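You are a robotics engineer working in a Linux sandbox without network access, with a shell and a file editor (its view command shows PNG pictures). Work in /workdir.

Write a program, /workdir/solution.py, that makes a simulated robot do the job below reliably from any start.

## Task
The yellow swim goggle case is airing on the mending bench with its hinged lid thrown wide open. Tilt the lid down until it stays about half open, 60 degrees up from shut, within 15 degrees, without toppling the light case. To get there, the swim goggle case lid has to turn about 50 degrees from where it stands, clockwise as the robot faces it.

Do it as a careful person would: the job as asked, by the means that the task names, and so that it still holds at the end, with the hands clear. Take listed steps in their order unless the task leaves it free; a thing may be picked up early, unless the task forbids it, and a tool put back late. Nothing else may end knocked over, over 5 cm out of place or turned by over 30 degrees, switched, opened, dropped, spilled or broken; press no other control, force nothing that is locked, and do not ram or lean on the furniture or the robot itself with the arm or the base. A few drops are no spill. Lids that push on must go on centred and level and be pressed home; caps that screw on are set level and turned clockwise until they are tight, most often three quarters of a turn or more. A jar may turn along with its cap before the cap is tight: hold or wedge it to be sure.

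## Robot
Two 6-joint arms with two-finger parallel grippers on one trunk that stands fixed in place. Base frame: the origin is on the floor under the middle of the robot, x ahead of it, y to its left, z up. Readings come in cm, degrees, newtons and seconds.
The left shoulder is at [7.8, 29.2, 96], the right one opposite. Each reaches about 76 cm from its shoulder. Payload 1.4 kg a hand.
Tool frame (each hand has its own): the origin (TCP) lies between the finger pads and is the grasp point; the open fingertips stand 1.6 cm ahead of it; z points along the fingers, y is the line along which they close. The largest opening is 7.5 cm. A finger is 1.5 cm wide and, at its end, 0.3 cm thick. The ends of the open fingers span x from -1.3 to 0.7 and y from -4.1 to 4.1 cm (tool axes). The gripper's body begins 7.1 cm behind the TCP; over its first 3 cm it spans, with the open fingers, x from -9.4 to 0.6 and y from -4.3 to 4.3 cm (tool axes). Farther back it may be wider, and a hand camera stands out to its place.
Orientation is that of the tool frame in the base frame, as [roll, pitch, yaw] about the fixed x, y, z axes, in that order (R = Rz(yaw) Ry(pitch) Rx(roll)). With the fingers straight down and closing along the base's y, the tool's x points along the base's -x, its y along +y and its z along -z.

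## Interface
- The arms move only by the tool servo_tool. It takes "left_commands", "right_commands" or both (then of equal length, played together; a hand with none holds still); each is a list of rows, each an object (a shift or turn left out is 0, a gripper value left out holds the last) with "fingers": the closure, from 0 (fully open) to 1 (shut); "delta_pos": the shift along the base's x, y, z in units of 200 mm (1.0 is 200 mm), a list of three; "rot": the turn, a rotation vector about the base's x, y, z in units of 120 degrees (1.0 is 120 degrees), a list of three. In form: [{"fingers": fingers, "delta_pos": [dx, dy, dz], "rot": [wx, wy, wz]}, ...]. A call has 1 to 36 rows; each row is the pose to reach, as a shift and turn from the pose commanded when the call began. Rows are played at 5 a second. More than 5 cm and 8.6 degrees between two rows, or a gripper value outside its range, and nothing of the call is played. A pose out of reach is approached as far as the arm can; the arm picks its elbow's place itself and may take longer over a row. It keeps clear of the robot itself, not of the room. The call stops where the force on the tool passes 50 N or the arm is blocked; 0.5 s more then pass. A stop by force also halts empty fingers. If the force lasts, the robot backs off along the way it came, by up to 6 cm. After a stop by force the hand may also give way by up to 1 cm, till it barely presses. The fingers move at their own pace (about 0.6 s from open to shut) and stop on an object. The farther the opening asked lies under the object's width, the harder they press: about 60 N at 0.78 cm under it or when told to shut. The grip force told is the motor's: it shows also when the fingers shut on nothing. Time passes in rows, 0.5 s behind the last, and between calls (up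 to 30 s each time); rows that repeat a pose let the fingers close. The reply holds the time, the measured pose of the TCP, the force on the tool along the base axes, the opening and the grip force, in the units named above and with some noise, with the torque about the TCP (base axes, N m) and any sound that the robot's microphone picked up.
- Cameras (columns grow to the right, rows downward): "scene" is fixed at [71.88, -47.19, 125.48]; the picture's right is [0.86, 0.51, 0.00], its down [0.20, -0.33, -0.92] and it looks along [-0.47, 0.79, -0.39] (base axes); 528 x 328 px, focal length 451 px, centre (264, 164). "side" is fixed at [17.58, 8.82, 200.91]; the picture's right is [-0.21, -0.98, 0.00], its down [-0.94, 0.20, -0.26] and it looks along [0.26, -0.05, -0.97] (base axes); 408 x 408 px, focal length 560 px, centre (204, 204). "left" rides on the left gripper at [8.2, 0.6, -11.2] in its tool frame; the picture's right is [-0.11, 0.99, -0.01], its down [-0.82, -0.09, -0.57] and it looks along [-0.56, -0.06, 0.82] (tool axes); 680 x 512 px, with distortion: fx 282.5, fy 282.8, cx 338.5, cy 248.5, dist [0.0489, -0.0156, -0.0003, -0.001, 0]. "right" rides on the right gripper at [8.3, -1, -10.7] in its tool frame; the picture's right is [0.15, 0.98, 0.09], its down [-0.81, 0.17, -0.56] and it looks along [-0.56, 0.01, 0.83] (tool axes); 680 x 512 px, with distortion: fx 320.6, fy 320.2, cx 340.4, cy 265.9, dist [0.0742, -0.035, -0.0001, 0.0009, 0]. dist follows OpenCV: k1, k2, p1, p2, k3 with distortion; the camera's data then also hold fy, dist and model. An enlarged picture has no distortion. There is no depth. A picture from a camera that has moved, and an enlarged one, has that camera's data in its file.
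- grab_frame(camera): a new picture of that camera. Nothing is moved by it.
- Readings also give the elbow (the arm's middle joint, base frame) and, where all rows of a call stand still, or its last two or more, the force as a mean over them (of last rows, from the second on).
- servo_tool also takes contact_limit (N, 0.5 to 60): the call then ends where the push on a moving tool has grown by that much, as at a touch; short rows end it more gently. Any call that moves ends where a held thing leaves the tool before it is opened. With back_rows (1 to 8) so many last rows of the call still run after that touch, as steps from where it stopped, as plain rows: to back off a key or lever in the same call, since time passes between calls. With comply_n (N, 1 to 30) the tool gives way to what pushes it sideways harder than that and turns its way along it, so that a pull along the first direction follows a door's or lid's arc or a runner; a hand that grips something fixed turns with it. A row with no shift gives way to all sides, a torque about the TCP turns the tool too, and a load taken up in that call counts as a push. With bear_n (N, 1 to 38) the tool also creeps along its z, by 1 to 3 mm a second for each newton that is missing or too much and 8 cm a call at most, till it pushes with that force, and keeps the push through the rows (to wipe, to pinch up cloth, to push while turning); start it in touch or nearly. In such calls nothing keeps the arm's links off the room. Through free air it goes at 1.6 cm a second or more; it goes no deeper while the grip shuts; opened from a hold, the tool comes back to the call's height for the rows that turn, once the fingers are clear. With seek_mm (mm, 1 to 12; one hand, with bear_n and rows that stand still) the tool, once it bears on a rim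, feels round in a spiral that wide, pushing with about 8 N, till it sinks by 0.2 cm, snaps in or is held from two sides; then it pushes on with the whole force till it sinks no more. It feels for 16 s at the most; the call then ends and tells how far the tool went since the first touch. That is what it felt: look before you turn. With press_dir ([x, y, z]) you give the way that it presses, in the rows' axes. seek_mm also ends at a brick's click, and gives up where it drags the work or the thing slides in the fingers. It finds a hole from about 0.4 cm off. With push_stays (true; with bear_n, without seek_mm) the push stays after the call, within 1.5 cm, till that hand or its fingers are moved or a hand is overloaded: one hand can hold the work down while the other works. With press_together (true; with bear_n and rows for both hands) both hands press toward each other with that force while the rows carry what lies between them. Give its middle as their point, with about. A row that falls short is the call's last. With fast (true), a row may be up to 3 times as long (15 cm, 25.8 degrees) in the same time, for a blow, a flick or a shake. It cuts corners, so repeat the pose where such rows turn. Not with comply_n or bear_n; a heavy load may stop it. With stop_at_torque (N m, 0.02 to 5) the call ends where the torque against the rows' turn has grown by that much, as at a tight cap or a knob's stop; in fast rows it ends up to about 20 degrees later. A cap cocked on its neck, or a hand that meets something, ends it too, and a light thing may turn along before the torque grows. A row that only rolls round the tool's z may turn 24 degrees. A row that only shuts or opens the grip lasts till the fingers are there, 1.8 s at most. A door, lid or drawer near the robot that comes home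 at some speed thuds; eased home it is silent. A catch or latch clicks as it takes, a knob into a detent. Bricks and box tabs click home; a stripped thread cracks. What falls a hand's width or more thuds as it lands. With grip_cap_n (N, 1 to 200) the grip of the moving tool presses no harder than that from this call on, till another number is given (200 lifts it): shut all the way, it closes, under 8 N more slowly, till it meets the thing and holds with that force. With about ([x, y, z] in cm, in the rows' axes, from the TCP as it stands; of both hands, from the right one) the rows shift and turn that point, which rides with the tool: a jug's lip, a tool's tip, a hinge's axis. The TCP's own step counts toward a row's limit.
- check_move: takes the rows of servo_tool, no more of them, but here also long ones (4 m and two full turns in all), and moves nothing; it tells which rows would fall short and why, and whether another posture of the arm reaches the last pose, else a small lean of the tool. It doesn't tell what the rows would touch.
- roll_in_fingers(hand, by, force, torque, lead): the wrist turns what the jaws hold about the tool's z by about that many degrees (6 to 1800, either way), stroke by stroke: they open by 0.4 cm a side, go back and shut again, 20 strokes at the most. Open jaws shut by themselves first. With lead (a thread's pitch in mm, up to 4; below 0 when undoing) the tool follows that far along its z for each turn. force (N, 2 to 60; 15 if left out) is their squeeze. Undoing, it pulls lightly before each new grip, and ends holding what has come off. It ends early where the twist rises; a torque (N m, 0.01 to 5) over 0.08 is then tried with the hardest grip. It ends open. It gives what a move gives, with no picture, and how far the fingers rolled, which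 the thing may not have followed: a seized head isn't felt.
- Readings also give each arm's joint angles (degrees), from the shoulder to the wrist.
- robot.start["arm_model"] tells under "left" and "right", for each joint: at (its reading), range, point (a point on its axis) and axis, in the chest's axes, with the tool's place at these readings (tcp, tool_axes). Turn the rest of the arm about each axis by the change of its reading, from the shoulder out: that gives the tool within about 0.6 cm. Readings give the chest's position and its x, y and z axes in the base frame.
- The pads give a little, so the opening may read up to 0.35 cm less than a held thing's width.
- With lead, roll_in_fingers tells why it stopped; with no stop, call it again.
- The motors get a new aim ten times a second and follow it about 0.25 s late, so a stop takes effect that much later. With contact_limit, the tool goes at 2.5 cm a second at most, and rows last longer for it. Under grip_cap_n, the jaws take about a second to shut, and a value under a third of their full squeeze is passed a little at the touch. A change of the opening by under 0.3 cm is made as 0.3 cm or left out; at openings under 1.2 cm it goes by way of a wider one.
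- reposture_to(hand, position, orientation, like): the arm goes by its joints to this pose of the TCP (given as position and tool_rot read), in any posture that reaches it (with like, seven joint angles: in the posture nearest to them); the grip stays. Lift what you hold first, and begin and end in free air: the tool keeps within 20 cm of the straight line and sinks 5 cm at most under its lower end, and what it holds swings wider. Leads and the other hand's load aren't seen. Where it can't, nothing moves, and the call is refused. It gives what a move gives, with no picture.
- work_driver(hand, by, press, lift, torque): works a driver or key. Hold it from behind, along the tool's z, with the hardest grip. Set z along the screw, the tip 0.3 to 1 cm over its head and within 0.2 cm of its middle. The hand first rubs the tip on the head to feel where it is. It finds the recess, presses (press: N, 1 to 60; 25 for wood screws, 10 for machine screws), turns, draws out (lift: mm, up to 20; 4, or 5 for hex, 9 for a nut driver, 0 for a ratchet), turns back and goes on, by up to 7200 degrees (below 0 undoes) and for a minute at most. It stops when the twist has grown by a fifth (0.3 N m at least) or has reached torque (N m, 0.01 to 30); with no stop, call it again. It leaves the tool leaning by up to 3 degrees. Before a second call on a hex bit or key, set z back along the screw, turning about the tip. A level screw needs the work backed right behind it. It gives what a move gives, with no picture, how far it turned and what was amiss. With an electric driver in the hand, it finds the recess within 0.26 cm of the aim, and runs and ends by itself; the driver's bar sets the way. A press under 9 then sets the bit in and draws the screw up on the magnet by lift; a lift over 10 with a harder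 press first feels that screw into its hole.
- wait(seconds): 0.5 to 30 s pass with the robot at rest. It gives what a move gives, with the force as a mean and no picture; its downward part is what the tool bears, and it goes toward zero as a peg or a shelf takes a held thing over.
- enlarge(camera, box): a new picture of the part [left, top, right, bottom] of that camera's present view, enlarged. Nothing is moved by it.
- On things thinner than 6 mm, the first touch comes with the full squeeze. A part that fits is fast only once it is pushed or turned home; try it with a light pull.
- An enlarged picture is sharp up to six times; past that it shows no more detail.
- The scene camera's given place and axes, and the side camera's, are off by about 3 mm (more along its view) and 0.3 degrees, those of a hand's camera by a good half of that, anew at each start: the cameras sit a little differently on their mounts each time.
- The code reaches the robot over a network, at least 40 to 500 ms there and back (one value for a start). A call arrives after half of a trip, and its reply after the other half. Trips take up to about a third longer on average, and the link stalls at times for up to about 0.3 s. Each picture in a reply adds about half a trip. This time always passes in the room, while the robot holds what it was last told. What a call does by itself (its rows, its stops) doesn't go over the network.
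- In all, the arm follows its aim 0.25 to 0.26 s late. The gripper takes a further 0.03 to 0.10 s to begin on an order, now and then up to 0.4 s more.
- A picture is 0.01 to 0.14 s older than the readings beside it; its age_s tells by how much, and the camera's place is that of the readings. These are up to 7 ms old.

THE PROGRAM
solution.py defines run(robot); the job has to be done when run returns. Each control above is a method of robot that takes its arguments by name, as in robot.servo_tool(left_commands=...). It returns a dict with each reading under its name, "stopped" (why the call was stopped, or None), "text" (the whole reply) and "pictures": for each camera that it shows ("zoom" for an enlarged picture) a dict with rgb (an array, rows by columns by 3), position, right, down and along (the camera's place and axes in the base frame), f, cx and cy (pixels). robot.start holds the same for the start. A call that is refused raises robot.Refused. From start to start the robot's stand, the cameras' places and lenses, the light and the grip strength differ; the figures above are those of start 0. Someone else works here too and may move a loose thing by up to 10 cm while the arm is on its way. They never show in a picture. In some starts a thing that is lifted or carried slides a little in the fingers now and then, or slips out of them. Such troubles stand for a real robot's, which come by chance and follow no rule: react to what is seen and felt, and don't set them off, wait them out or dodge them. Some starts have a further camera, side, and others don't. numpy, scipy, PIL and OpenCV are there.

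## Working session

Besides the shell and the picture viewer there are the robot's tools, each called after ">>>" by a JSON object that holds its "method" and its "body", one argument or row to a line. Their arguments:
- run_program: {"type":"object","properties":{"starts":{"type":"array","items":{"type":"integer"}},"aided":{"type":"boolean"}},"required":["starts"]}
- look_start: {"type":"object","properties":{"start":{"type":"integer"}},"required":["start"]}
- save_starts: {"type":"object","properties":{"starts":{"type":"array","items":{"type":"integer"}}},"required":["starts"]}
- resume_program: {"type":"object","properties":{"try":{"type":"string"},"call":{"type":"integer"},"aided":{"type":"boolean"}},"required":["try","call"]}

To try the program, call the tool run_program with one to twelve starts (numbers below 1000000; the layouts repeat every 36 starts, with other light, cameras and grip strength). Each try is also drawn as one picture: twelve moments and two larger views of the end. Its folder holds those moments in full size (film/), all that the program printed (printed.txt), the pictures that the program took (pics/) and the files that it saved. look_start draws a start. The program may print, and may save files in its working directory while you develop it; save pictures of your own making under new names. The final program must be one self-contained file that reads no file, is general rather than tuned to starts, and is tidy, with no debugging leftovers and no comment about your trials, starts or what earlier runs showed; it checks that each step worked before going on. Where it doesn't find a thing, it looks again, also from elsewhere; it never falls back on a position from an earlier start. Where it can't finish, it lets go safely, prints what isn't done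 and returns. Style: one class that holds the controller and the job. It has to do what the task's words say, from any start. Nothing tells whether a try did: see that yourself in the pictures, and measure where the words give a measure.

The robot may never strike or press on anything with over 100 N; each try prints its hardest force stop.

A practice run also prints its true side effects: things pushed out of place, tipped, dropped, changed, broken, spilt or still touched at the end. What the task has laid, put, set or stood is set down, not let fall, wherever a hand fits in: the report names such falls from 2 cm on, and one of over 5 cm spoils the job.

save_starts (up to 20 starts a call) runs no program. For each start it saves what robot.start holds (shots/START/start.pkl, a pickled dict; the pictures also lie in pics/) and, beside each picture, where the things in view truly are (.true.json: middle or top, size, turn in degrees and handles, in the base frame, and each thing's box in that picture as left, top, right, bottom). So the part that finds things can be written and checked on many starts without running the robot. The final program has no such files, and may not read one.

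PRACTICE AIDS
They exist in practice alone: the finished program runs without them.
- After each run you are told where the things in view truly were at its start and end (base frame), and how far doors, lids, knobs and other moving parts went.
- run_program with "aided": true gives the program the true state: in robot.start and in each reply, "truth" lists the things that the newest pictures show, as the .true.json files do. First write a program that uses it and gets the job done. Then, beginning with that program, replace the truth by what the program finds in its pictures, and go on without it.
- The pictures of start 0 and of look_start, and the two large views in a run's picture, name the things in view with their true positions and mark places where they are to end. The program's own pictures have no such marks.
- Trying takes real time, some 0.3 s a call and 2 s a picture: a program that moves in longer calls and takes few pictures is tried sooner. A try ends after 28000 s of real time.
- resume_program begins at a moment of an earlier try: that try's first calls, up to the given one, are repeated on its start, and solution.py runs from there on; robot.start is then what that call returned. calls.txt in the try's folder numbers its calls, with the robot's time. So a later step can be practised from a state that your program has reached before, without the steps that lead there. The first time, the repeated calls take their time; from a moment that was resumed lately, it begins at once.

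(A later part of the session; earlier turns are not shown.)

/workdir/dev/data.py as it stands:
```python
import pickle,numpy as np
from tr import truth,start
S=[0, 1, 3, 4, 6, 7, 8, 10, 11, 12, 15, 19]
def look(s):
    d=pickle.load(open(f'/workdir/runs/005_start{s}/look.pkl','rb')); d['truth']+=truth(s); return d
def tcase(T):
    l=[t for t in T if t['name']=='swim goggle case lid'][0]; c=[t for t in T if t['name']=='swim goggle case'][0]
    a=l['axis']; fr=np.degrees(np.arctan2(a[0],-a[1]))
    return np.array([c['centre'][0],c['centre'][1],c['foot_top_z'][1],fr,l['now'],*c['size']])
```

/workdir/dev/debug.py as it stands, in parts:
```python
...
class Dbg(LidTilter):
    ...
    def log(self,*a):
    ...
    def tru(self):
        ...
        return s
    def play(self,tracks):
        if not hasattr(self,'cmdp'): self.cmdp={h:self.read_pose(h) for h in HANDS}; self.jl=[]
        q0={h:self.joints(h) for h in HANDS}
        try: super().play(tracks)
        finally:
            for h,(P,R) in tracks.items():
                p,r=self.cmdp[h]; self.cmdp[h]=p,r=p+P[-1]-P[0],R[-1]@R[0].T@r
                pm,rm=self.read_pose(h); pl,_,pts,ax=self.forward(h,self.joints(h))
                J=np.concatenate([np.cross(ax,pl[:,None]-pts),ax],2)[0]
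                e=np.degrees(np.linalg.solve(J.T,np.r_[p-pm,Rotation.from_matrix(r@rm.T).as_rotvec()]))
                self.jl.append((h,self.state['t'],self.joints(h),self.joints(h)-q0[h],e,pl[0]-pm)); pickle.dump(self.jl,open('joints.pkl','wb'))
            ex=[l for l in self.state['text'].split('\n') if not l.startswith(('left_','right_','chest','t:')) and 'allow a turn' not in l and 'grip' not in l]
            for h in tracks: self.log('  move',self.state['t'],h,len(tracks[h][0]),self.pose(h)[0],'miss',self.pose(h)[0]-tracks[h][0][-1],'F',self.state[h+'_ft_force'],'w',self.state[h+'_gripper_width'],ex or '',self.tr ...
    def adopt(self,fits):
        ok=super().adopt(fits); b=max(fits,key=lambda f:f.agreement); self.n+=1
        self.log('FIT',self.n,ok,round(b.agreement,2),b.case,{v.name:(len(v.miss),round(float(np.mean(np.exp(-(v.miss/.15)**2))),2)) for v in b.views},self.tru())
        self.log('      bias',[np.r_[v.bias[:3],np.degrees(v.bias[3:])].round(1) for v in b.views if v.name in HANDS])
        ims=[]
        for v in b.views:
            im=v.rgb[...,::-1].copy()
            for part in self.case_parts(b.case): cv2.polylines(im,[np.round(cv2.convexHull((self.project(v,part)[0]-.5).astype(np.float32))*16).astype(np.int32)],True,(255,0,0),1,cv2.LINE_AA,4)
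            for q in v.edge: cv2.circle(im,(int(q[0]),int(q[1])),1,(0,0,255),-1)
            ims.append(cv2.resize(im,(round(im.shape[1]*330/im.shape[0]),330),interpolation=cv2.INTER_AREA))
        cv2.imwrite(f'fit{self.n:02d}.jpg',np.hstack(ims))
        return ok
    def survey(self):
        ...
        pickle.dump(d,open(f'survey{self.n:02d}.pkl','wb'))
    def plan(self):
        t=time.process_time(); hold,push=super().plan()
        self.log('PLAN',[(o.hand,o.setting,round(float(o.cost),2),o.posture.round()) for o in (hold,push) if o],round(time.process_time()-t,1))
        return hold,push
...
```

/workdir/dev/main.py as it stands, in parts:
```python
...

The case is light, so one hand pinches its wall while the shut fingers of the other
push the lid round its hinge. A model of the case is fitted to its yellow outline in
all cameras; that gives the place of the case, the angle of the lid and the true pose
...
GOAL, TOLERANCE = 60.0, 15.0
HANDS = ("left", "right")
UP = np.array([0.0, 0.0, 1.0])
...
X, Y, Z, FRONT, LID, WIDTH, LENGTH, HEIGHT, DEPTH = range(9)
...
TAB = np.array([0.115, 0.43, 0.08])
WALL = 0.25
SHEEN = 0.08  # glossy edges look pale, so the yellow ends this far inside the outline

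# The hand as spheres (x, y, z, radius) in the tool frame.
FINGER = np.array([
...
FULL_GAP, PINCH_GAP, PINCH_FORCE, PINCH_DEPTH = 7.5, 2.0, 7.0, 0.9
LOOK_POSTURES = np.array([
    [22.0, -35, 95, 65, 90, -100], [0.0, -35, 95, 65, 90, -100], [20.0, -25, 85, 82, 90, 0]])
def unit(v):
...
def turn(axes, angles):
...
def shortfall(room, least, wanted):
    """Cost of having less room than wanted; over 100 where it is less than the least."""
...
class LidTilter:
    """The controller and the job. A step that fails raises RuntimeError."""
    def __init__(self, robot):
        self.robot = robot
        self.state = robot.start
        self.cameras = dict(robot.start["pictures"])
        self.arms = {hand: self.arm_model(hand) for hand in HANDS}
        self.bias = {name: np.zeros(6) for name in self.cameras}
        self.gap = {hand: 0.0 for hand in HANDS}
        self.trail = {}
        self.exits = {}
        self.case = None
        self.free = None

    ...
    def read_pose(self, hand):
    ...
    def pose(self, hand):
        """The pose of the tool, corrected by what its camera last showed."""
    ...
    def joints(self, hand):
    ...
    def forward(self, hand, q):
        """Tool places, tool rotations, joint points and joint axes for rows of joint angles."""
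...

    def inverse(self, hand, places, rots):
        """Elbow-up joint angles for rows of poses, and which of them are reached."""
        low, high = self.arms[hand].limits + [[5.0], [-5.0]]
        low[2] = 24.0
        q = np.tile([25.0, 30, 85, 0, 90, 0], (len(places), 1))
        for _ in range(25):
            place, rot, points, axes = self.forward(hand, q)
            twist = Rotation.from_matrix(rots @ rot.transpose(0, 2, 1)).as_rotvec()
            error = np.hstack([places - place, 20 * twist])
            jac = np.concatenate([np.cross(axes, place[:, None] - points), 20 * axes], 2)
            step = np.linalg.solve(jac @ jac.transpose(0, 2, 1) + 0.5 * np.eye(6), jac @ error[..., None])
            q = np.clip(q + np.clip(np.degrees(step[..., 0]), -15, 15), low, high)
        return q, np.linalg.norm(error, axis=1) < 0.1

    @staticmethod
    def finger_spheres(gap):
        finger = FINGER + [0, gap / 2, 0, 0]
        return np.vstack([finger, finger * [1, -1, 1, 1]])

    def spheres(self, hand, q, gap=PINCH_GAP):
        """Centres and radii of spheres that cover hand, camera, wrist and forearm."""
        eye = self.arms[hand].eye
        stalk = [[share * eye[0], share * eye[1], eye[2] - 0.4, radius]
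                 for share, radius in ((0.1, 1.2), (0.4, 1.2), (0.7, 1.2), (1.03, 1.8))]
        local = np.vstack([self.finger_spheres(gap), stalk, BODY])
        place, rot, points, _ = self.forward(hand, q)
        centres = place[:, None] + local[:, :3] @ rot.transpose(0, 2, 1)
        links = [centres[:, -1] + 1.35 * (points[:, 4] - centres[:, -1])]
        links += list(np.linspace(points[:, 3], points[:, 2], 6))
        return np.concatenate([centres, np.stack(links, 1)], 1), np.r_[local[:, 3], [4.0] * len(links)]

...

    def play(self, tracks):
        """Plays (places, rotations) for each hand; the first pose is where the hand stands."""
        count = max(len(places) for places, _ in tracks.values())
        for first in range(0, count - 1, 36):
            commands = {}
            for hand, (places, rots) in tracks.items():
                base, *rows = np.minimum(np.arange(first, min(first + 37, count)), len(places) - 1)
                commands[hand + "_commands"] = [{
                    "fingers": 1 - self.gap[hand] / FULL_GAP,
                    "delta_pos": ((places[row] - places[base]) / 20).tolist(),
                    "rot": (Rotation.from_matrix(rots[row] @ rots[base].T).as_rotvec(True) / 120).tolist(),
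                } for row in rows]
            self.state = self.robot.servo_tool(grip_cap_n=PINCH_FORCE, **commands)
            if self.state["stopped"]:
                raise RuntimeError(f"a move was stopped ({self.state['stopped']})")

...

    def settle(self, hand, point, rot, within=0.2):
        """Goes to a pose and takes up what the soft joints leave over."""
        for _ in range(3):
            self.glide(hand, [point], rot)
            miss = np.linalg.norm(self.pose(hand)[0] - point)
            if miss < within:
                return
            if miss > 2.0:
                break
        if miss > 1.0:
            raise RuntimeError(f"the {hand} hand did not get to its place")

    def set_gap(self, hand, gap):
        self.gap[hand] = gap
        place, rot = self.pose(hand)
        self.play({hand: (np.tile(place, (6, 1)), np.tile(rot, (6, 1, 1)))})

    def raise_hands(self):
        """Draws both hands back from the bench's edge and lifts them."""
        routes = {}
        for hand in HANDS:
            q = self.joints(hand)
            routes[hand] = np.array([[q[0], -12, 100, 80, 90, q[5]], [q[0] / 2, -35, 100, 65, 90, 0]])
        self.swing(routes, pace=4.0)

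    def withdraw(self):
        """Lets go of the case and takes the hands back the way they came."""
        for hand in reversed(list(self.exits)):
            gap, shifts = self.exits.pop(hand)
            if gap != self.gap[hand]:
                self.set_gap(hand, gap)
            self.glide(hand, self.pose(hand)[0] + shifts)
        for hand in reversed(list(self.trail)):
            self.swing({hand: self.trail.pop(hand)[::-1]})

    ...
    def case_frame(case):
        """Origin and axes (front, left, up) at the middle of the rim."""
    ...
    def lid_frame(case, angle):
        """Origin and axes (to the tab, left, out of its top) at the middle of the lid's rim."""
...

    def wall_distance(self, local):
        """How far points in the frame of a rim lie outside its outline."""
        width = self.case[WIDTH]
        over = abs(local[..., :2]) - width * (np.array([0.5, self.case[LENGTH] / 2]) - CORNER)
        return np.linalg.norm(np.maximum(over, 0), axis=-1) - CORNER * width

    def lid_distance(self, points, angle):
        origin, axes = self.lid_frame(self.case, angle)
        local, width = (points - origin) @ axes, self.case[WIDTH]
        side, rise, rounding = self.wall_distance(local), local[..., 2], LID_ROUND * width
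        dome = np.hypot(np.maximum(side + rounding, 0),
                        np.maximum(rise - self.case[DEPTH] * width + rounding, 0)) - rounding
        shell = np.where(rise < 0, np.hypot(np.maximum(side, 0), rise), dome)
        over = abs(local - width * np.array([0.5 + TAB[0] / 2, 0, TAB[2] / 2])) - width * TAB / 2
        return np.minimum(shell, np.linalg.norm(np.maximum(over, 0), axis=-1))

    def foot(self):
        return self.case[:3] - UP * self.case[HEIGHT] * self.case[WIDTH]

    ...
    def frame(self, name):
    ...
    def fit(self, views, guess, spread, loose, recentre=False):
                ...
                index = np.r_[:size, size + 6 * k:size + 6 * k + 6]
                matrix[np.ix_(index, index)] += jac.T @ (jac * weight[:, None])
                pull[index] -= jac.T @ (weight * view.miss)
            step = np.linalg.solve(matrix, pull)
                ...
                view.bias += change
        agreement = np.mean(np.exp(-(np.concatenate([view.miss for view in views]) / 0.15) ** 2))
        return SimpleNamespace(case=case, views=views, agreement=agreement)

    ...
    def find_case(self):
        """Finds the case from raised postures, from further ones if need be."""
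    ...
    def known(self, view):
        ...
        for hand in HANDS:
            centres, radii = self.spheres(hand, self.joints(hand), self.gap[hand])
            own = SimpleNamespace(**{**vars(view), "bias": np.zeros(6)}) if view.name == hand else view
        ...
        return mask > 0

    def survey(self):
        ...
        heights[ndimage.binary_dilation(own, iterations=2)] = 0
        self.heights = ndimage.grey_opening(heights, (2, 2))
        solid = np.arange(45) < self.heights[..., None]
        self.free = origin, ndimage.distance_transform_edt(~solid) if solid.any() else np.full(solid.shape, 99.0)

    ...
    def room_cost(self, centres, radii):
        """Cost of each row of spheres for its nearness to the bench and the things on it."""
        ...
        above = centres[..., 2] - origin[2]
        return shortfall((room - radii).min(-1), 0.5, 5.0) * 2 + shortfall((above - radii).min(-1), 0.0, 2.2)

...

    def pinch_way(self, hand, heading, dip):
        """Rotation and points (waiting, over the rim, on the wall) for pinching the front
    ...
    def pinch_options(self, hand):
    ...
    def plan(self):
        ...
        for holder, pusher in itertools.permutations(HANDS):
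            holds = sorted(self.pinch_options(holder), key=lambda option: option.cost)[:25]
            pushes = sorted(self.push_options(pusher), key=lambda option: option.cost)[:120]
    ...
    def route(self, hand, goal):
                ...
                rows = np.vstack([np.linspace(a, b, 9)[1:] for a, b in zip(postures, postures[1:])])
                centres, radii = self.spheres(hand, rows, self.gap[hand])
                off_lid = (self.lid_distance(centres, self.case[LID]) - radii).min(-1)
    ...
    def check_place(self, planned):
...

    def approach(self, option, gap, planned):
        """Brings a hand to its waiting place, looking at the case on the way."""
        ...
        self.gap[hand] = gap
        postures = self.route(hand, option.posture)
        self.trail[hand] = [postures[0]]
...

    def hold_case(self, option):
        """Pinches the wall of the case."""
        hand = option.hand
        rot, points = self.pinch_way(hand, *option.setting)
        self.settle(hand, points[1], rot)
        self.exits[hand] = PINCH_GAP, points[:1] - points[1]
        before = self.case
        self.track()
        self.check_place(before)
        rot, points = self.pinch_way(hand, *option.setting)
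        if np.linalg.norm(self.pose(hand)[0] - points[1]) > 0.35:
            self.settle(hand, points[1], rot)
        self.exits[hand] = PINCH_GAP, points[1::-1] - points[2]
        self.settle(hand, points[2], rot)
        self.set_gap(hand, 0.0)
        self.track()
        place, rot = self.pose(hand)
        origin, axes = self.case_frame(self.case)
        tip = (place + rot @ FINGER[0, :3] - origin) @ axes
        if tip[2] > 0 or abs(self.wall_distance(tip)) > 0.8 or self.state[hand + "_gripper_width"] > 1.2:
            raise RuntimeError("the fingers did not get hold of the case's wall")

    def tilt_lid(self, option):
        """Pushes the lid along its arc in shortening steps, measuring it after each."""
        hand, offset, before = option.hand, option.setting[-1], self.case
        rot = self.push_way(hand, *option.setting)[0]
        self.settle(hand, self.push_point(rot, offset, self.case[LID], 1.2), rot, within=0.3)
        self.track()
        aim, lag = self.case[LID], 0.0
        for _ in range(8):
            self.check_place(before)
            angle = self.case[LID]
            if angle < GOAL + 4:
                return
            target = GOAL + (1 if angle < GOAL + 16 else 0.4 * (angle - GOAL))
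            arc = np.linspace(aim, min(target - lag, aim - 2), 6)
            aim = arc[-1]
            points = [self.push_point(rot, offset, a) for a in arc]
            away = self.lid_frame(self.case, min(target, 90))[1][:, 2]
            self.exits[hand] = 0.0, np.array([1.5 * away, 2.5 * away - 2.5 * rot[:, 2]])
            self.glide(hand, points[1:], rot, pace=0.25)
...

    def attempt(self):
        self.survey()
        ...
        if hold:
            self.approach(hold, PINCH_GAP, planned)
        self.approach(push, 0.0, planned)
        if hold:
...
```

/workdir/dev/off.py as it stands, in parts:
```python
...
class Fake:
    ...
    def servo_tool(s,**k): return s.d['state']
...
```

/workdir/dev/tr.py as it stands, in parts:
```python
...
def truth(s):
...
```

```bash
cd /workdir/dev && cp main.py main_pinch.py && python3 - <<'EOF'
import re
s=open('main.py').read()
def between(a,b,new):
    global s
    i=s.index(a); j=s.index(b,i); s=s[:i]+new+s[j:]
def rep(a,b):
    global s
    assert s.count(a)==1,(a,s.count(a)); s=s.replace(a,b)

rep('''The case is light, so one hand pinches its wall while the shut fingers of the other
push the lid round its hinge.''','''The case is light, so the shut fingers of one hand rest on its rim while those of the
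other push the lid round its hinge.''')
rep('WALL = 0.25\n','')
between('# The hand as spheres','LOOK_POSTURES','''# The shut hand as spheres (x, y, z, radius) in the tool frame.
FINGERS = np.array(
    [[-0.3, 0.0, 1.1, 0.5], [-1.0, 0.0, 0.3, 0.6], [0.1, 0.0, 0.3, 0.6], [-2.1, 0.0, -1.2, 0.95],
     [-0.2, 0.0, -1.2, 0.95]]
    + [[x, side * y, z, radius] for side in (-1, 1) for x, y, z, radius in (
        (-3.7, 0.4, -3.2, 1.3), (-0.6, 0.3, -3.0, 1.3), (-6.3, 1.5, -5.4, 1.6),
        (-3.4, 1.5, -5.4, 1.6), (-0.8, 1.2, -5.6, 1.5))])
BODY = np.array(
    [[x, y, -8.3, 1.5] for x in (-0.8, -4.4, -8.0) for y in (-3.5, 3.5)]
    + [[-4.4, 0.0, -9.5, 4.0], [-8.6, 0.0, -10.5, 2.0], [-4.4, 0.0, -13.0, 3.2],
       [-4.4, 0.0, -16.6, 3.5]])
JOINTS = [0, 1, 3, 4, 5, 6]
STICTION = np.array([0.2, 0.6, 0.5, 0.4, 0.25, 0.3])  # how far a joint rests behind its aim
STIFFNESS = np.array([140, 140, 140, 17.5, 17.5, 17.5])  # N cm per degree
HOLD_FORCE = 3.0
''')
rep('''        self.gap = {hand: 0.0 for hand in HANDS}
''','''        self.lag = {hand: np.zeros(6) for hand in HANDS}
''')
rep('''    def inverse(self, hand, places, rots):
        """Elbow-up joint angles for rows of poses, and which of them are reached."""
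        low, high = self.arms[hand].limits + [[5.0], [-5.0]]
        low[2] = 24.0
''','''    def inverse(self, hand, places, rots, margin=7.0):
        """Elbow-up joint angles for rows of poses, and which of them are reached."""
        low, high = self.arms[hand].limits + [[margin], [-margin]]
        low[2] += 10 + margin
''')
between('''    @staticmethod
    def finger_spheres''','''        """Centres and radii''','''    def spheres(self, hand, q):
''')
rep("np.vstack([self.finger_spheres(gap), stalk, BODY])","np.vstack([FINGERS, stalk, BODY])")
between('    def play(self, tracks):','    def settle(','''    def aims(self, hand, postures, press):
        """Closely spaced joint aims that take a soft arm through postures. Each joint is led
        by its stiction, and at the end by as much as makes the fingers bear down with press."""
        corners = np.vstack([self.joints(hand), postures])
        path = np.vstack([np.linspace(a, b, 2 + int(2 * abs(b - a).max()))
                          for a, b in zip(corners, corners[1:])])
        lead = np.clip(self.lag[hand], -2 * STICTION, 2 * STICTION)
        aims = list(path[0] + np.linspace(self.lag[hand], lead, 10))
        for before, q in zip(path, path[1:]):
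            lead = np.clip(lead + 5 * (q - before), np.minimum(lead, -STICTION), np.maximum(lead, STICTION))
            aims.append(q + lead)
        place, _, points, axes = self.forward(hand, path[-1])
        torques = -press * np.cross(axes[0], place - points[0])[:, 2]
        return np.vstack([aims, np.linspace(aims[-1], aims[-1] + torques / STIFFNESS, 10)])

    def swing(self, routes, pace=3.0, press=0.0):
        """Takes each hand through its postures, by at most pace from row to row."""
        tracks = {}
        for hand, postures in routes.items():
            aims = self.aims(hand, postures, press)
            places, rots = self.forward(hand, aims)[:2]
            shifts = np.linalg.norm(np.diff(places, axis=0), axis=1)
            angles = np.degrees(Rotation.from_matrix(rots[1:] @ rots[:-1].transpose(0, 2, 1)).magnitude())
            times = np.cumsum(np.r_[0, np.maximum(shifts / pace, angles / min(6 * pace, 7.5))])
            ticks = np.r_[np.linspace(0, times[-1], int(times[-1]) + 2), times[-1]]
            tracks[hand] = np.transpose([np.interp(ticks, times, column) for column in aims.T])
        count = max(len(track) for track in tracks.values())
        for first in range(0, count - 1, 36):
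            rows = {hand: track.take(range(first, min(first + 37, count)), 0, mode="clip")
                    for hand, track in tracks.items()}
            self.state = self.robot.servo_tool(
                **{hand + "_commands": self.commands(hand, aims) for hand, aims in rows.items()})
            for hand, aims in rows.items():
                self.lag[hand] = np.zeros(6) if self.state["stopped"] else aims[-1] - self.joints(hand)
            if self.state["stopped"]:
                raise RuntimeError(f"a move was stopped ({self.state['stopped']})")

    def commands(self, hand, aims):
        """Servo rows that lead from the first of the joint aims through the others."""
        places, rots = self.forward(hand, aims)[:2]
        twists = Rotation.from_matrix(rots[1:] @ rots[0].T).as_rotvec(degrees=True)
        return [{"fingers": 1.0, "delta_pos": (shift / 20).tolist(), "rot": (twist / 120).tolist()}
                for shift, twist in zip(places[1:] - places[0], twists)]

    def glide(self, hand, points, rot, pace=0.6, press=0.0):
        """Takes the tool through nearby points as the cameras see them."""
        bias = self.bias[hand]
        rots = np.tile(Rotation.from_rotvec(-bias[3:]).as_matrix() @ rot, (len(points), 1, 1))
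        postures = self.inverse(hand, points - bias[:3], rots, margin=2.0)[0]
        if np.linalg.norm(self.forward(hand, postures)[0] + bias[:3] - points, axis=1).max() > 1.0:
            raise RuntimeError(f"the {hand} hand does not reach its place")
        self.swing({hand: postures}, pace, press)

''')
between('    def settle(','    def raise_hands','''    def settle(self, hand, point, rot):
        """Goes to a pose and takes up what the soft joints leave over."""
        for _ in range(3):
            if np.linalg.norm(self.pose(hand)[0] - point) < 0.3:
                return
            self.glide(hand, [point], rot)
        if np.linalg.norm(self.pose(hand)[0] - point) > 1.0:
            raise RuntimeError(f"the {hand} hand did not get to its place")

''')
rep('''            gap, shifts = self.exits.pop(hand)
            if gap != self.gap[hand]:
                self.set_gap(hand, gap)
            self.glide(hand, self.pose(hand)[0] + shifts)
''','''            place, rot = self.pose(hand)
            self.glide(hand, place + self.exits.pop(hand), rot)
''')
between('    def wall_distance','    def foot','''    def lid_distance(self, points, angle):
        """How far points are from the boxes round the lid and its tab."""
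        origin, axes = self.lid_frame(self.case, angle)
        local = (points - origin) @ axes / self.case[WIDTH]
        boxes = (([0, 0, self.case[DEPTH] / 2], np.array([1, self.case[LENGTH], self.case[DEPTH]])),
                 ([0.5 + TAB[0] / 2, 0, TAB[2] / 2], TAB))
        return self.case[WIDTH] * np.minimum(*(
            np.linalg.norm(np.maximum(abs(local - middle) - size / 2, 0), axis=-1) for middle, size in boxes))

''')
rep("self.spheres(hand, self.joints(hand), self.gap[hand])","self.spheres(hand, self.joints(hand))")
rep("self.spheres(hand, rows, self.gap[hand])","self.spheres(hand, rows)")
rep('''        self.heights = ndimage.grey_opening(heights, (2, 2))
        solid = np.arange(45) < self.heights[..., None]
''','''        solid = np.arange(45) < ndimage.grey_opening(heights, (2, 2))[..., None]
''')
rep("shortfall((above - radii).min(-1), 0.0, 2.2)","shortfall((above - radii).min(-1), 0.8, 2.5)")
between('    def pinch_way','    def plan(','''    def hold_way(self, hand, heading, dip, roll):
        """Rotation and points (waiting, over the rim, on it) for laying the fingers across the
        rim near the front corner on the hand's side: across the end wall where they come from
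        the side, else across the front wall."""
        side = 1 if hand == "left" else -1
        origin, axes = self.case_frame(self.case)
        front, end = self.case[WIDTH] * np.array([0.5, self.case[LENGTH] / 2])
        if heading >= 50:
            overhang = 1.5 / np.sin(np.radians(heading))
            crossing = [front - 1.4 - overhang * max(np.cos(np.radians(heading)), 0), side * end, 0]
        else:
            overhang = 1.2 / np.cos(np.radians(heading))
            crossing = [front, side * (end - 1.2), 0]
        rot = turn("ZYZ", [self.case[FRONT] - side * heading, 90 + dip, side * roll])
        edge = [0.6, -0.6 * rot[2, 1], 1.4 - overhang / np.cos(np.radians(dip))]
        place = origin + axes @ crossing - rot @ edge
        lift = (1.1 + overhang * np.tan(np.radians(dip))) * UP
        return rot, np.array([place + lift + UP - 3 * rot[:, 2], place + lift, place])

    def finger_gap(self, place, rot, angle):
        return (self.lid_distance(place + FINGERS[:, :3] @ rot.T, angle) - FINGERS[:, 3]).min()

    def push_point(self, hand, rot, offset, angle):
        """The tool's place when the fingers touch the lid's top, offset toward the other hand."""
        origin, axes = self.lid_frame(self.case, angle)
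        spot = self.case[WIDTH] * np.array([0.15, -offset if hand == "left" else offset, self.case[DEPTH]])
        place = origin + axes @ (spot + [0, 0, 2]) - rot @ FINGERS[0, :3]
        for _ in range(3):
            place = place - axes[:, 2] * self.finger_gap(place, rot, angle)
        return place

    def push_way(self, hand, heading, dip, roll, offset):
        """Rotation and points (waiting, run-up, first touch, halfway, end) for pushing the lid."""
        side = 1 if hand == "left" else -1
        rot = turn("ZYZ", [self.case[FRONT] - side * heading, 90 + dip, side * roll])
        points = [self.push_point(hand, rot, offset, angle)
                  for angle in np.linspace(self.case[LID], GOAL - 5, 3)]
        front = self.case_frame(self.case)[1][:, 0]
        back = unit(front + rot[:, 2] * [1, 1, 0])
        return rot, np.array([points[0] - 4.5 * back + 1.5 * UP, points[0] - 1.3 * front] + points)

    def options(self, hand, way, settings):
        """The reachable ones of a hand's settings, with their spheres and their costs."""
        rots, points = (np.array(column) for column in zip(*(way(hand, *setting) for setting in settings)))
        count = points.shape[1]
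        q, reached = self.inverse(hand, points.reshape(-1, 3), np.repeat(rots, count, 0))
        centres, radii = self.spheres(hand, q)
        costs = self.room_cost(centres, radii) + shortfall(q[:, 2], 20, 45)
        return [SimpleNamespace(hand=hand, setting=setting, posture=q[k * count], cost=costs[rows].max(),
                                spheres=(centres[rows], radii))
                for k, setting in enumerate(settings)
                if reached[rows := slice(k * count, (k + 1) * count)].all()]

    def hold_options(self, hand):
        settings = itertools.product(range(10, 121, 10), (14, 20, 26, 32, 38, 45), range(-90, 91, 30))
        options = self.options(hand, self.hold_way, list(settings))
        for option in options:
            centres, radii = option.spheres
            room = min((self.lid_distance(centres, angle) - radii).min()
                       for angle in np.linspace(self.case[LID], GOAL, 4))
            awkward = (np.array(option.setting) - [80, 27, 35]) / [50, 20, 100]
            option.cost += 2 * shortfall(room, 0.0, 1.2) + (awkward ** 2).sum()
        return options

    def push_options(self, hand):
        settings = itertools.product(range(-60, 61, 15), (10, 20, 30), (-50, 0, 50), (0.0, 0.2, 0.4))
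        options = self.options(hand, self.push_way, list(settings))
        for option in options:
            centres, radii = option.spheres
            room = (self.lid_distance(centres[2], self.case[LID]) - radii)[len(FINGERS):].min()
            awkward = (np.array(option.setting) - [0, 20, 0, 0.4]) / [60, 30, 120, 0.4]
            option.cost += shortfall(room, 0.5, 2.0) + (awkward ** 2).sum()
        return options

''')
rep("sorted(self.pinch_options(holder), key=lambda option: option.cost)[:25]","sorted(self.hold_options(holder), key=lambda option: option.cost)[:30]")
rep('''    def approach(self, option, gap, planned):''','''    def approach(self, option, planned):''')
rep('''        self.gap[hand] = gap
        postures = self.route''','''        postures = self.route''')
between('    def hold_case','    def attempt','''    def hold_case(self, option):
        """Rests the fingers on the rim, so that the case is held down on the bench."""
        hand, before = option.hand, self.case
        rot, (waiting, over, _) = self.hold_way(hand, *option.setting)
        self.exits[hand] = [waiting - over]
        self.settle(hand, over, rot)
        self.track()
        self.check_place(before)
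        rot, (waiting, over, rest) = self.hold_way(hand, *option.setting)
        self.settle(hand, over, rot)
        self.exits[hand] = [over - rest, waiting - rest]
        self.glide(hand, [rest], rot, pace=0.4, press=HOLD_FORCE)
        if abs(self.pose(hand)[0][2] - rest[2]) > 1.3:
            raise RuntimeError("the fingers did not come to rest on the rim")
        self.track()
        self.check_place(before)

    def touch_angle(self, hand):
        """The angle at which the lid should touch the fingers where they stand."""
        place, rot = self.pose(hand)
        angles = self.case[LID] + np.arange(-25, 25, 0.5)
        return next((angle for angle in angles if self.finger_gap(place, rot, angle) < 0), angles[-1])

    def tilt_lid(self, option):
        """Pushes the lid along its arc in shortening steps, measuring it after each."""
        hand, offset, before = option.hand, option.setting[-1], self.case
        rot, (waiting, run_up, *_) = self.push_way(hand, *option.setting)
        self.exits[hand] = [waiting - run_up]
        self.settle(hand, run_up, rot)
        self.track()
        for _ in range(8):
            self.check_place(before)
            angle, touch = self.case[LID], self.touch_angle(hand)
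            if angle < GOAL + 4:
                return
            step = min(angle - GOAL, 5 + 0.4 * (angle - GOAL), 20)
            start = touch if angle < before[LID] - 5 else min(touch, angle)
            away = self.lid_frame(self.case, min(angle - step, 90))[1][:, 2]
            self.exits[hand] = [1.5 * away, 2.5 * away - 2.5 * rot[:, 2]]
            arc = [self.push_point(hand, rot, offset, a) for a in np.linspace(start, start - step, 5)]
            self.glide(hand, arc[1:], rot, pace=0.25)
            self.track(lid=angle - step)
        raise RuntimeError("the lid did not follow the fingers")

''')
rep("self.approach(hold, PINCH_GAP, planned)","self.approach(hold, planned)")
rep("self.approach(push, 0.0, planned)","self.approach(push, planned)")
rep('''        agreement = np.mean(np.exp(-(np.concatenate([view.miss for view in views]) / 0.15) ** 2))
''','''        # Glare and things in front of the case make edges inside its outline, so those count less.
        miss = np.concatenate([view.miss for view in views])
        agreement = np.average(np.exp(-(miss / 0.15) ** 2), weights=np.where(miss < -0.3, 0.5, 1))
''')
open('main.py','w').write(s)

d=open('debug.py').read()
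i=d.index('    def play(self'); j=d.index('    def adopt')
d=d[:i]+'''    def swing(self,routes,pace=3.0,press=0.0):
        try: super().swing(routes,pace,press)
        finally:
            ex=[l for l in self.state['text'].split('\\n') if not l.startswith(('left_','right_','chest','t:')) and 'allow a turn' not in l and 'grip' not in l]
            for h in routes: self.log('  press' if press else '  move',self.state['t'],h,self.pose(h)[0],'miss',self.read_pose(h)[0]-self.forward(h,routes[h][-1])[0][0],'lag',self.lag[h].round(1),ex or '',self.tru())
'''+d[j:]
open('debug.py','w').write(d)
EOF
python3 off.py | grep -v array
```

```text
     -51 [('right', (70, 26, -60), 2.44), ('left', (0, 30, 0, 0.4), 0.11)] 2.5
     49 [('right', (-60, 30, 0, 0.4), 1.34)] 1.9
     -37 [('right', (60, 20, -60), 1.58), ('left', (0, 30, 0, 0.4), 0.15)] 2.5
     34 [('right', (0, 30, 0, 0.4), 0.11)] 2.6
     38 [('left', (50, 20, -60), 3.39), ('right', (0, 30, 0, 0.4), 0.11)] 2.6
     49 [('left', (100, 20, -60), 1.19), ('right', (-45, 20, 50, 0.4), 0.74)] 2.0
     -22 [('right', (50, 26, -60), 3.76), ('left', (15, 30, 0, 0.4), 0.17)] 2.6
     31 [('left', (40, 45, -60), 4.74), ('right', (15, 20, -50, 0.2), 0.49)] 3.3
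     20 [('left', (50, 20, -60), 3.24), ('right', (15, 20, -50, 0.4), 0.24)] 1.7
     -39 [('right', (90, 38, -30), 2.07), ('left', (0, 30, 0, 0.4), 0.11)] 2.8
     -42 [('right', (70, 26, -60), 1.85), ('left', (0, 30, 0, 0.4), 0.11)] 3.0
     0 [('right', (70, 26, -60), 1.33), ('left', (0, 30, 0, 0.4), 0.11)] 3.5
```

View /workdir/dev/m.jpg

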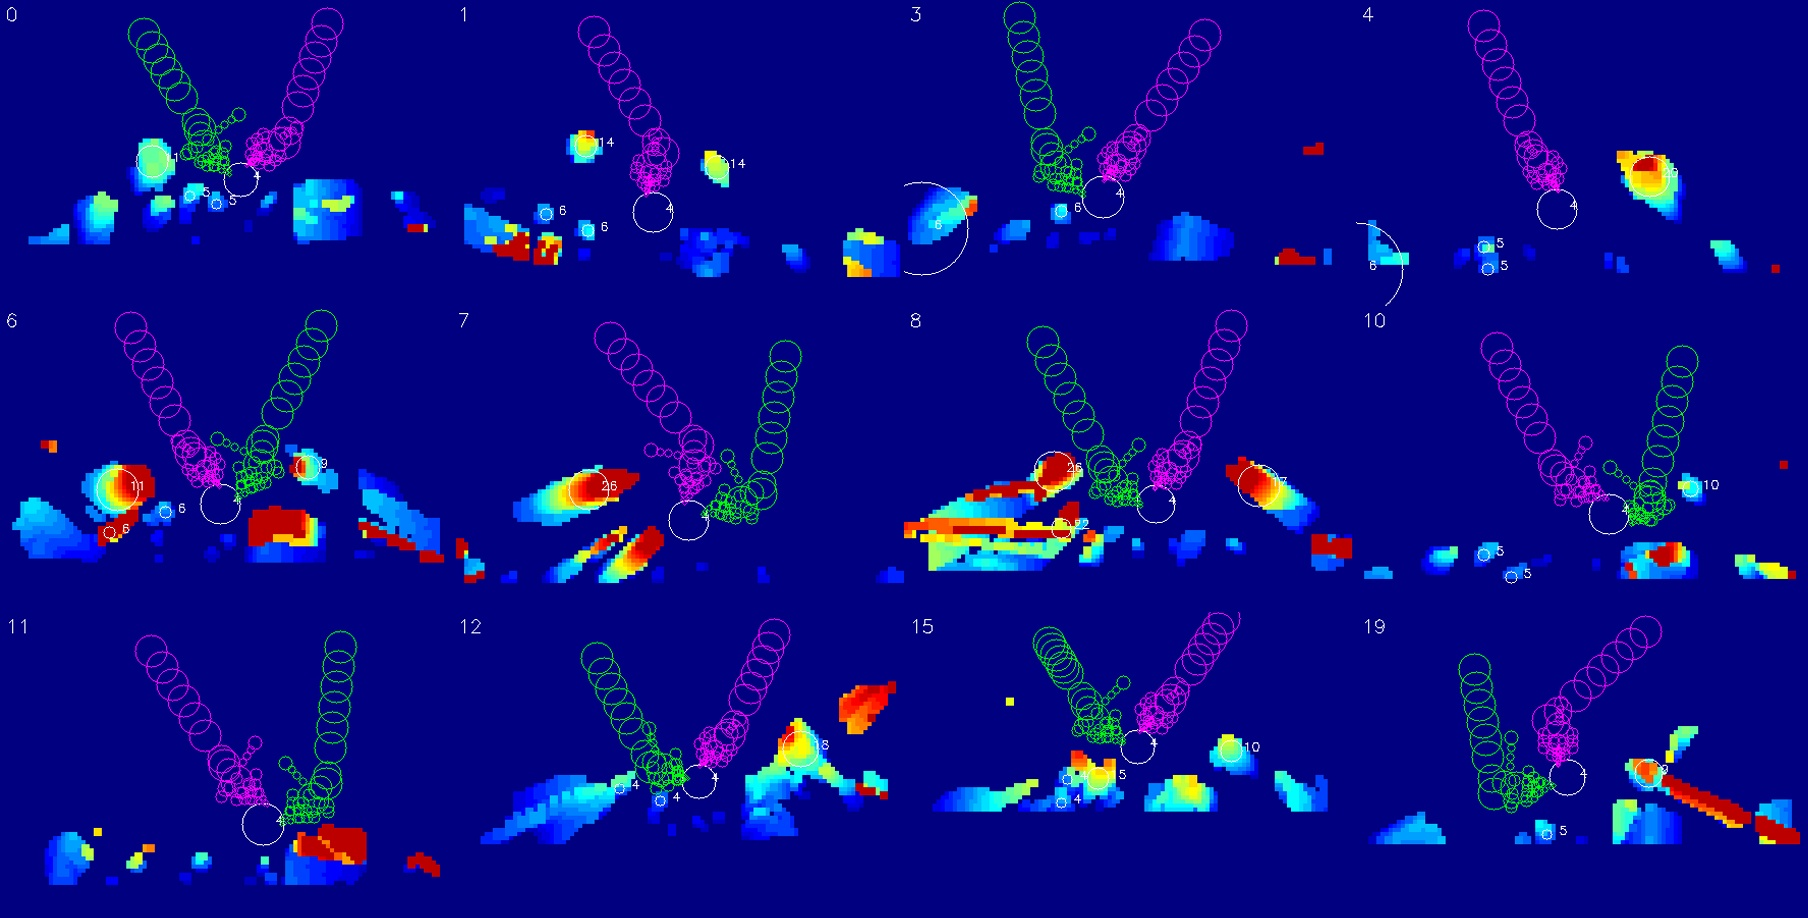

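```bash
cd /workdir/dev && sed -i 's/\[80, 27, 35\]) \/ \[50, 20, 100\]/[80, 27, -45]) \/ [50, 20, 100]/' main.py && cat main.py debug.py > ../solution.py && cat > off2.py <<'EOF'
from off import *
def prep(s):
    r=Fake(s); j=LidTilter(r); r.mode='zoom'; j.find_case(); r.mode='wide'; j.survey(); return j,r
if __name__=='__main__':
  for s in [1,4]:
    j,r=prep(s); print('START',s,j.case,[(t['name'],t['centre'],t['size']) for t in truth(s) if t.get('size',[0,0,0])[2]>8])
    for hand in HANDS:
        settings = list(itertools.product(range(-10, 121, 10), (8, 14, 20, 26, 32, 38, 45), range(-120, 121, 15)))
        ops=j.options(hand,j.hold_way,settings); rows=[]
        for o in ops:
            c,r=o.spheres
            lid=np.min([(j.lid_distance(c,a)-r) for a in (j.case[LID],90,75,60)],0)
            origin,dist=j.free
            room = ndimage.map_coordinates(dist, np.moveaxis(c - origin, -1, 0), order=1, mode="nearest")-r
            ab=c[...,2]-origin[2]-r
            rows.append((min(lid.min()*2,room.min()-.5,ab.min()-.8),o.setting,lid.min(1).round(1),lid.min(0).argmin(),room.min(1).round(1),room.min(0).argmin(),ab.min().round(1)))
        print(hand,len(ops))
        for row in sorted(rows,key=lambda r:-r[0])[:8]: print('  ',*row[1:])
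EOF
python3 off2.py
```

```text
START 1 [ 66.38  -6.59  97.55  49.21 111.46   5.72   1.79   0.75   0.51] [('body lotion bottle', [50.4, -22.7, 100.6], [5.8, 5.8, 14.5]), ('bubble bath bottle', [55.6, 9.7, 100.6], [6.4, 4.0, 14.5])]
left 618
   (30, 8, -90) [0.7 0.8 1.1] 4 [2.5 1.1 1.1] 26 1.1
   (70, 32, -15) [0.6 0.1 0.2] 6 [1.2 1.  0.9] 30 1.4
   (30, 8, -75) [0.5 0.7 0.7] 4 [2.5 0.6 0.5] 24 1.5
   (30, 14, -75) [0.3 0.5 0.5] 4 [2.5 0.6 0.5] 24 2.4
   (30, 20, -75) [0.2 0.2 0.3] 4 [2.3 0.5 0.4] 24 3.3
   (30, 14, -60) [0.2 0.1 0.1] 9 [2.4 0.9 0.4] 24 1.1
   (60, 26, -30) [0.5 0.2 0.6] 6 [1.2 1.8 1.8] 24 0.7
   (60, 32, -30) [ 0.4 -0.1  0.5] 6 [2.  2.  1.7] 30 1.9
right 128
   (-10, 26, 30) [-1.1 -1.5 -2.2] 25 [-1.3  0.1 -0. ] 31 2.1
   (0, 14, -75) [-1.3 -1.5 -1.5] 14 [-2.8 -3.8 -3.9] 31 2.4
   (-10, 8, -105) [-1.5 -1.8 -1.8] 25 [-4. -4. -4.] 30 -1.0
   (-10, 8, -90) [-1.5 -1.9 -1.8] 25 [-4. -4. -4.] 30 1.1
   (-10, 8, -75) [-1.5 -2.2 -2.2] 25 [-4. -4. -4.] 30 1.5
   (-10, 14, -105) [-1.5 -1.9 -1.8] 25 [-3.7 -4.  -4. ] 31 -0.1
   (-10, 14, -90) [-1.5 -1.9 -1.9] 25 [-3.9 -4.  -4. ] 31 2.0
   (-10, 14, -75) [-1.5 -2.  -2.1] 25 [-3.9 -4.  -4. ] 31 2.4
START 4 [ 65.52  -5.73  93.19  33.23 110.37   5.67   1.78   0.77   0.52] [('white wash bottle', [57.9, 16.5, 98.6], [10.4, 6.8, 20.4])]
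left 738
   (20, 8, -90) [0.  0.3 0.5] 4 [2.3 1.4 1.4] 26 1.1
   (40, 20, -45) [ 0.3 -0.  -0.1] 9 [0.9 1.6 1.6] 24 0.7
   (40, 26, -60) [0.5 0.4 0.1] 9 [0.4 0.8 0.8] 24 3.5
   (30, 14, -60) [0.2 0.1 0.1] 9 [0.4 1.5 1.2] 24 1.1
   (20, 8, -75) [-0.1 -0.  -0. ] 4 [2.2 1.8 1.8] 26 1.6
   (30, 32, -75) [ 0.3  0.5 -0.1] 17 [0.4 1.4 1. ] 26 3.7
   (50, 26, -30) [ 0.1 -0.1  0.1] 6 [1.3 1.2 1.2] 28 0.6
   (30, 20, -60) [ 0.  -0.1 -0.2] 9 [0.6 1.7 1.5] 24 2.3
right 322
   (20, 8, -75) [-0.1 -0.  -0. ] 4 [1.6 1.1 1.1] 23 1.6
   (20, 8, -90) [0.  0.1 0.5] 4 [1.6 0.7 0.2] 26 1.1
   (20, 14, -75) [-0.2 -0.2 -0.1] 16 [2.4 1.4 1.2] 23 2.5
   (20, 26, -120) [ 0.   0.  -0.1] 16 [2.3 1.4 1.3] 26 0.2
   (20, 14, -90) [-0.  -0.4 -0.1] 16 [1.8 1.3 0.5] 26 2.0
   (10, 14, -105) [-0.5 -0.6 -0.5] 19 [4.7 2.8 2.4] 24 -0.0
   (20, 14, -105) [ 0.1 -0.2 -0.6] 16 [2.4 0.4 0.3] 26 -0.0
   (10, 26, -105) [-0.6 -0.6 -0.6] 4 [4.2 3.3 2.6] 26 1.9
```

>>> {"method": "run_program", "body": {
  "starts": [8,11,10],
  "aided": true
}}

```text
start 8: the program ran to its end; ended at 165 s after 139 calls; force stops 0; side effects: none; picture: runs/009_start8/film.png
truly, at the start (base frame, cm): swim goggle case lid middle [58.2, 8.3, 104.4], turned to 110.0 degrees (shut 0.0, open 110.0); fabric dye box middle [58.6, 31.6, 107.0], turned -128.0 degrees; vinegar bottle middle [55.2, -18.7, 111.5], turned 125.0 degrees; swim goggle case middle [63.1, 6.3, 100.4], turned 68.0 degrees
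truly, at the end (base frame, cm): swim goggle case lid middle [60.6, 8.2, 105.7], turned to 59.3 degrees (shut 0.0, open 110.0); vinegar bottle middle [55.2, -18.7, 111.5], turned 125.0 degrees; fabric dye box middle [58.6, 31.6, 107.0], turned -128.0 degrees; dry shampoo can middle [69.0, -16.8, 109.2], turned -68.0 degrees; swim goggle case middle [63.1, 6.9, 100.4], turned 64.0 degrees
truly, parts that move: swim goggle case lid turns from 0 (shut) to 110 (open) degrees: 110 at the start, 59.3 to 110 on the way, 59.3 at the end; stitch count dial turns from 0 (shut) to 90 (open) degrees: 0 at the start, 0 to 0 on the way, 0 at the end; sewing machine power switch turns from -10 (shut) to 10 (open) degrees: -10 at the start, -10 to -10 on the way, -10 at the end; sewing machine run switch turns from -10 (shut) to 10 (open) degrees: -10 at the start, -10 to -10 on the way, -10 at the end; shuttle cover turns from 0 (shut) to 80 (open) degrees: -0 at the start, -0 to -0 on the way, -0 at the end
Done: the lid stands 61 degrees open; 60 were asked for.

start 11: the program ran to its end; ended at 80 s after 84 calls; force stops 0; side effects: none; picture: runs/009_start11/film.png
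truly, at the start (base frame, cm): swim goggle case lid middle [61.2, 7.2, 104.3], turned to 110.0 degrees (shut 0.0, open 110.0); swim goggle case middle [66.6, 9.1, 100.0], turned 110.0 degrees
truly, at the end (base frame, cm): swim goggle case lid middle [63.9, 8.1, 105.6], turned to 58.4 degrees (shut 0.0, open 110.0); swim goggle case middle [66.7, 9.2, 100.0], turned 110.0 degrees
truly, parts that move: swim goggle case lid turns from 0 (shut) to 110 (open) degrees: 110 at the start, 58.4 to 110 on the way, 58.4 at the end; stitch count dial turns from 0 (shut) to 90 (open) degrees: 0 at the start, 0 to 0 on the way, 0 at the end; shuttle cover turns from 0 (shut) to 80 (open) degrees: -0 at the start, -0 to -0 on the way, -0 at the end; sewing machine power switch turns from -10 (shut) to 10 (open) degrees: -10 at the start, -10 to -10 on the way, -10 at the end; thread tension dial turns from 0 (shut) to 180 (open) degrees: 90 at the start, 90 to 90 on the way, 90 at the end; sewing machine run switch turns from -10 (shut) to 10 (open) degrees: -10 at the start, -10 to -10 on the way, -10 at the end
Done: the lid stands 60 degrees open; 60 were asked for.

start 10: the program ran to its end; ended at 79 s after 78 calls; force stops 0; side effects: none; picture: runs/009_start10/film.png
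truly, at the start (base frame, cm): swim goggle case lid middle [61.0, 4.0, 94.0], turned to 104.5 degrees (shut 0.0, open 110.0); roll-on deodorant middle [59.3, 26.7, 92.4], turned -129.0 degrees; swim goggle case middle [65.7, 6.7, 89.5], turned 121.0 degrees; thread spool middle [75.6, -24.1, 90.0], turned 172.0 degrees; sewing tape measure middle [77.1, -36.3, 88.2], turned -140.0 degrees; size tab middle [77.7, -10.0, 87.5], turned -62.0 degrees; iron-on patch middle [81.3, 42.2, 87.5], turned 170.0 degrees; thread spool middle [81.1, -17.4, 90.0], turned -178.0 degrees
truly, at the end (base frame, cm): swim goggle case lid middle [62.9, 5.1, 95.1], turned to 62.0 degrees (shut 0.0, open 110.0); roll-on deodorant middle [59.3, 26.7, 92.4], turned -129.0 degrees
truly, parts that move: swim goggle case lid turns from 0 (shut) to 110 (open) degrees: 104.5 at the start, 62 to 104.7 on the way, 62 at the end; shuttle cover turns from 0 (shut) to 80 (open) degrees: -0 at the start, -0 to -0 on the way, -0 at the end; stitch count dial turns from 0 (shut) to 90 (open) degrees: 0 at the start, 0 to 0 on the way, 0 at the end; thread tension dial turns from 0 (shut) to 180 (open) degrees: 90 at the start, 90 to 90 on the way, 90 at the end; sewing machine power switch turns from -10 (shut) to 10 (open) degrees: -10 at the start, -10 to -10 on the way, -10 at the end
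Done: the lid stands 62 degrees open; 60 were asked for.
```

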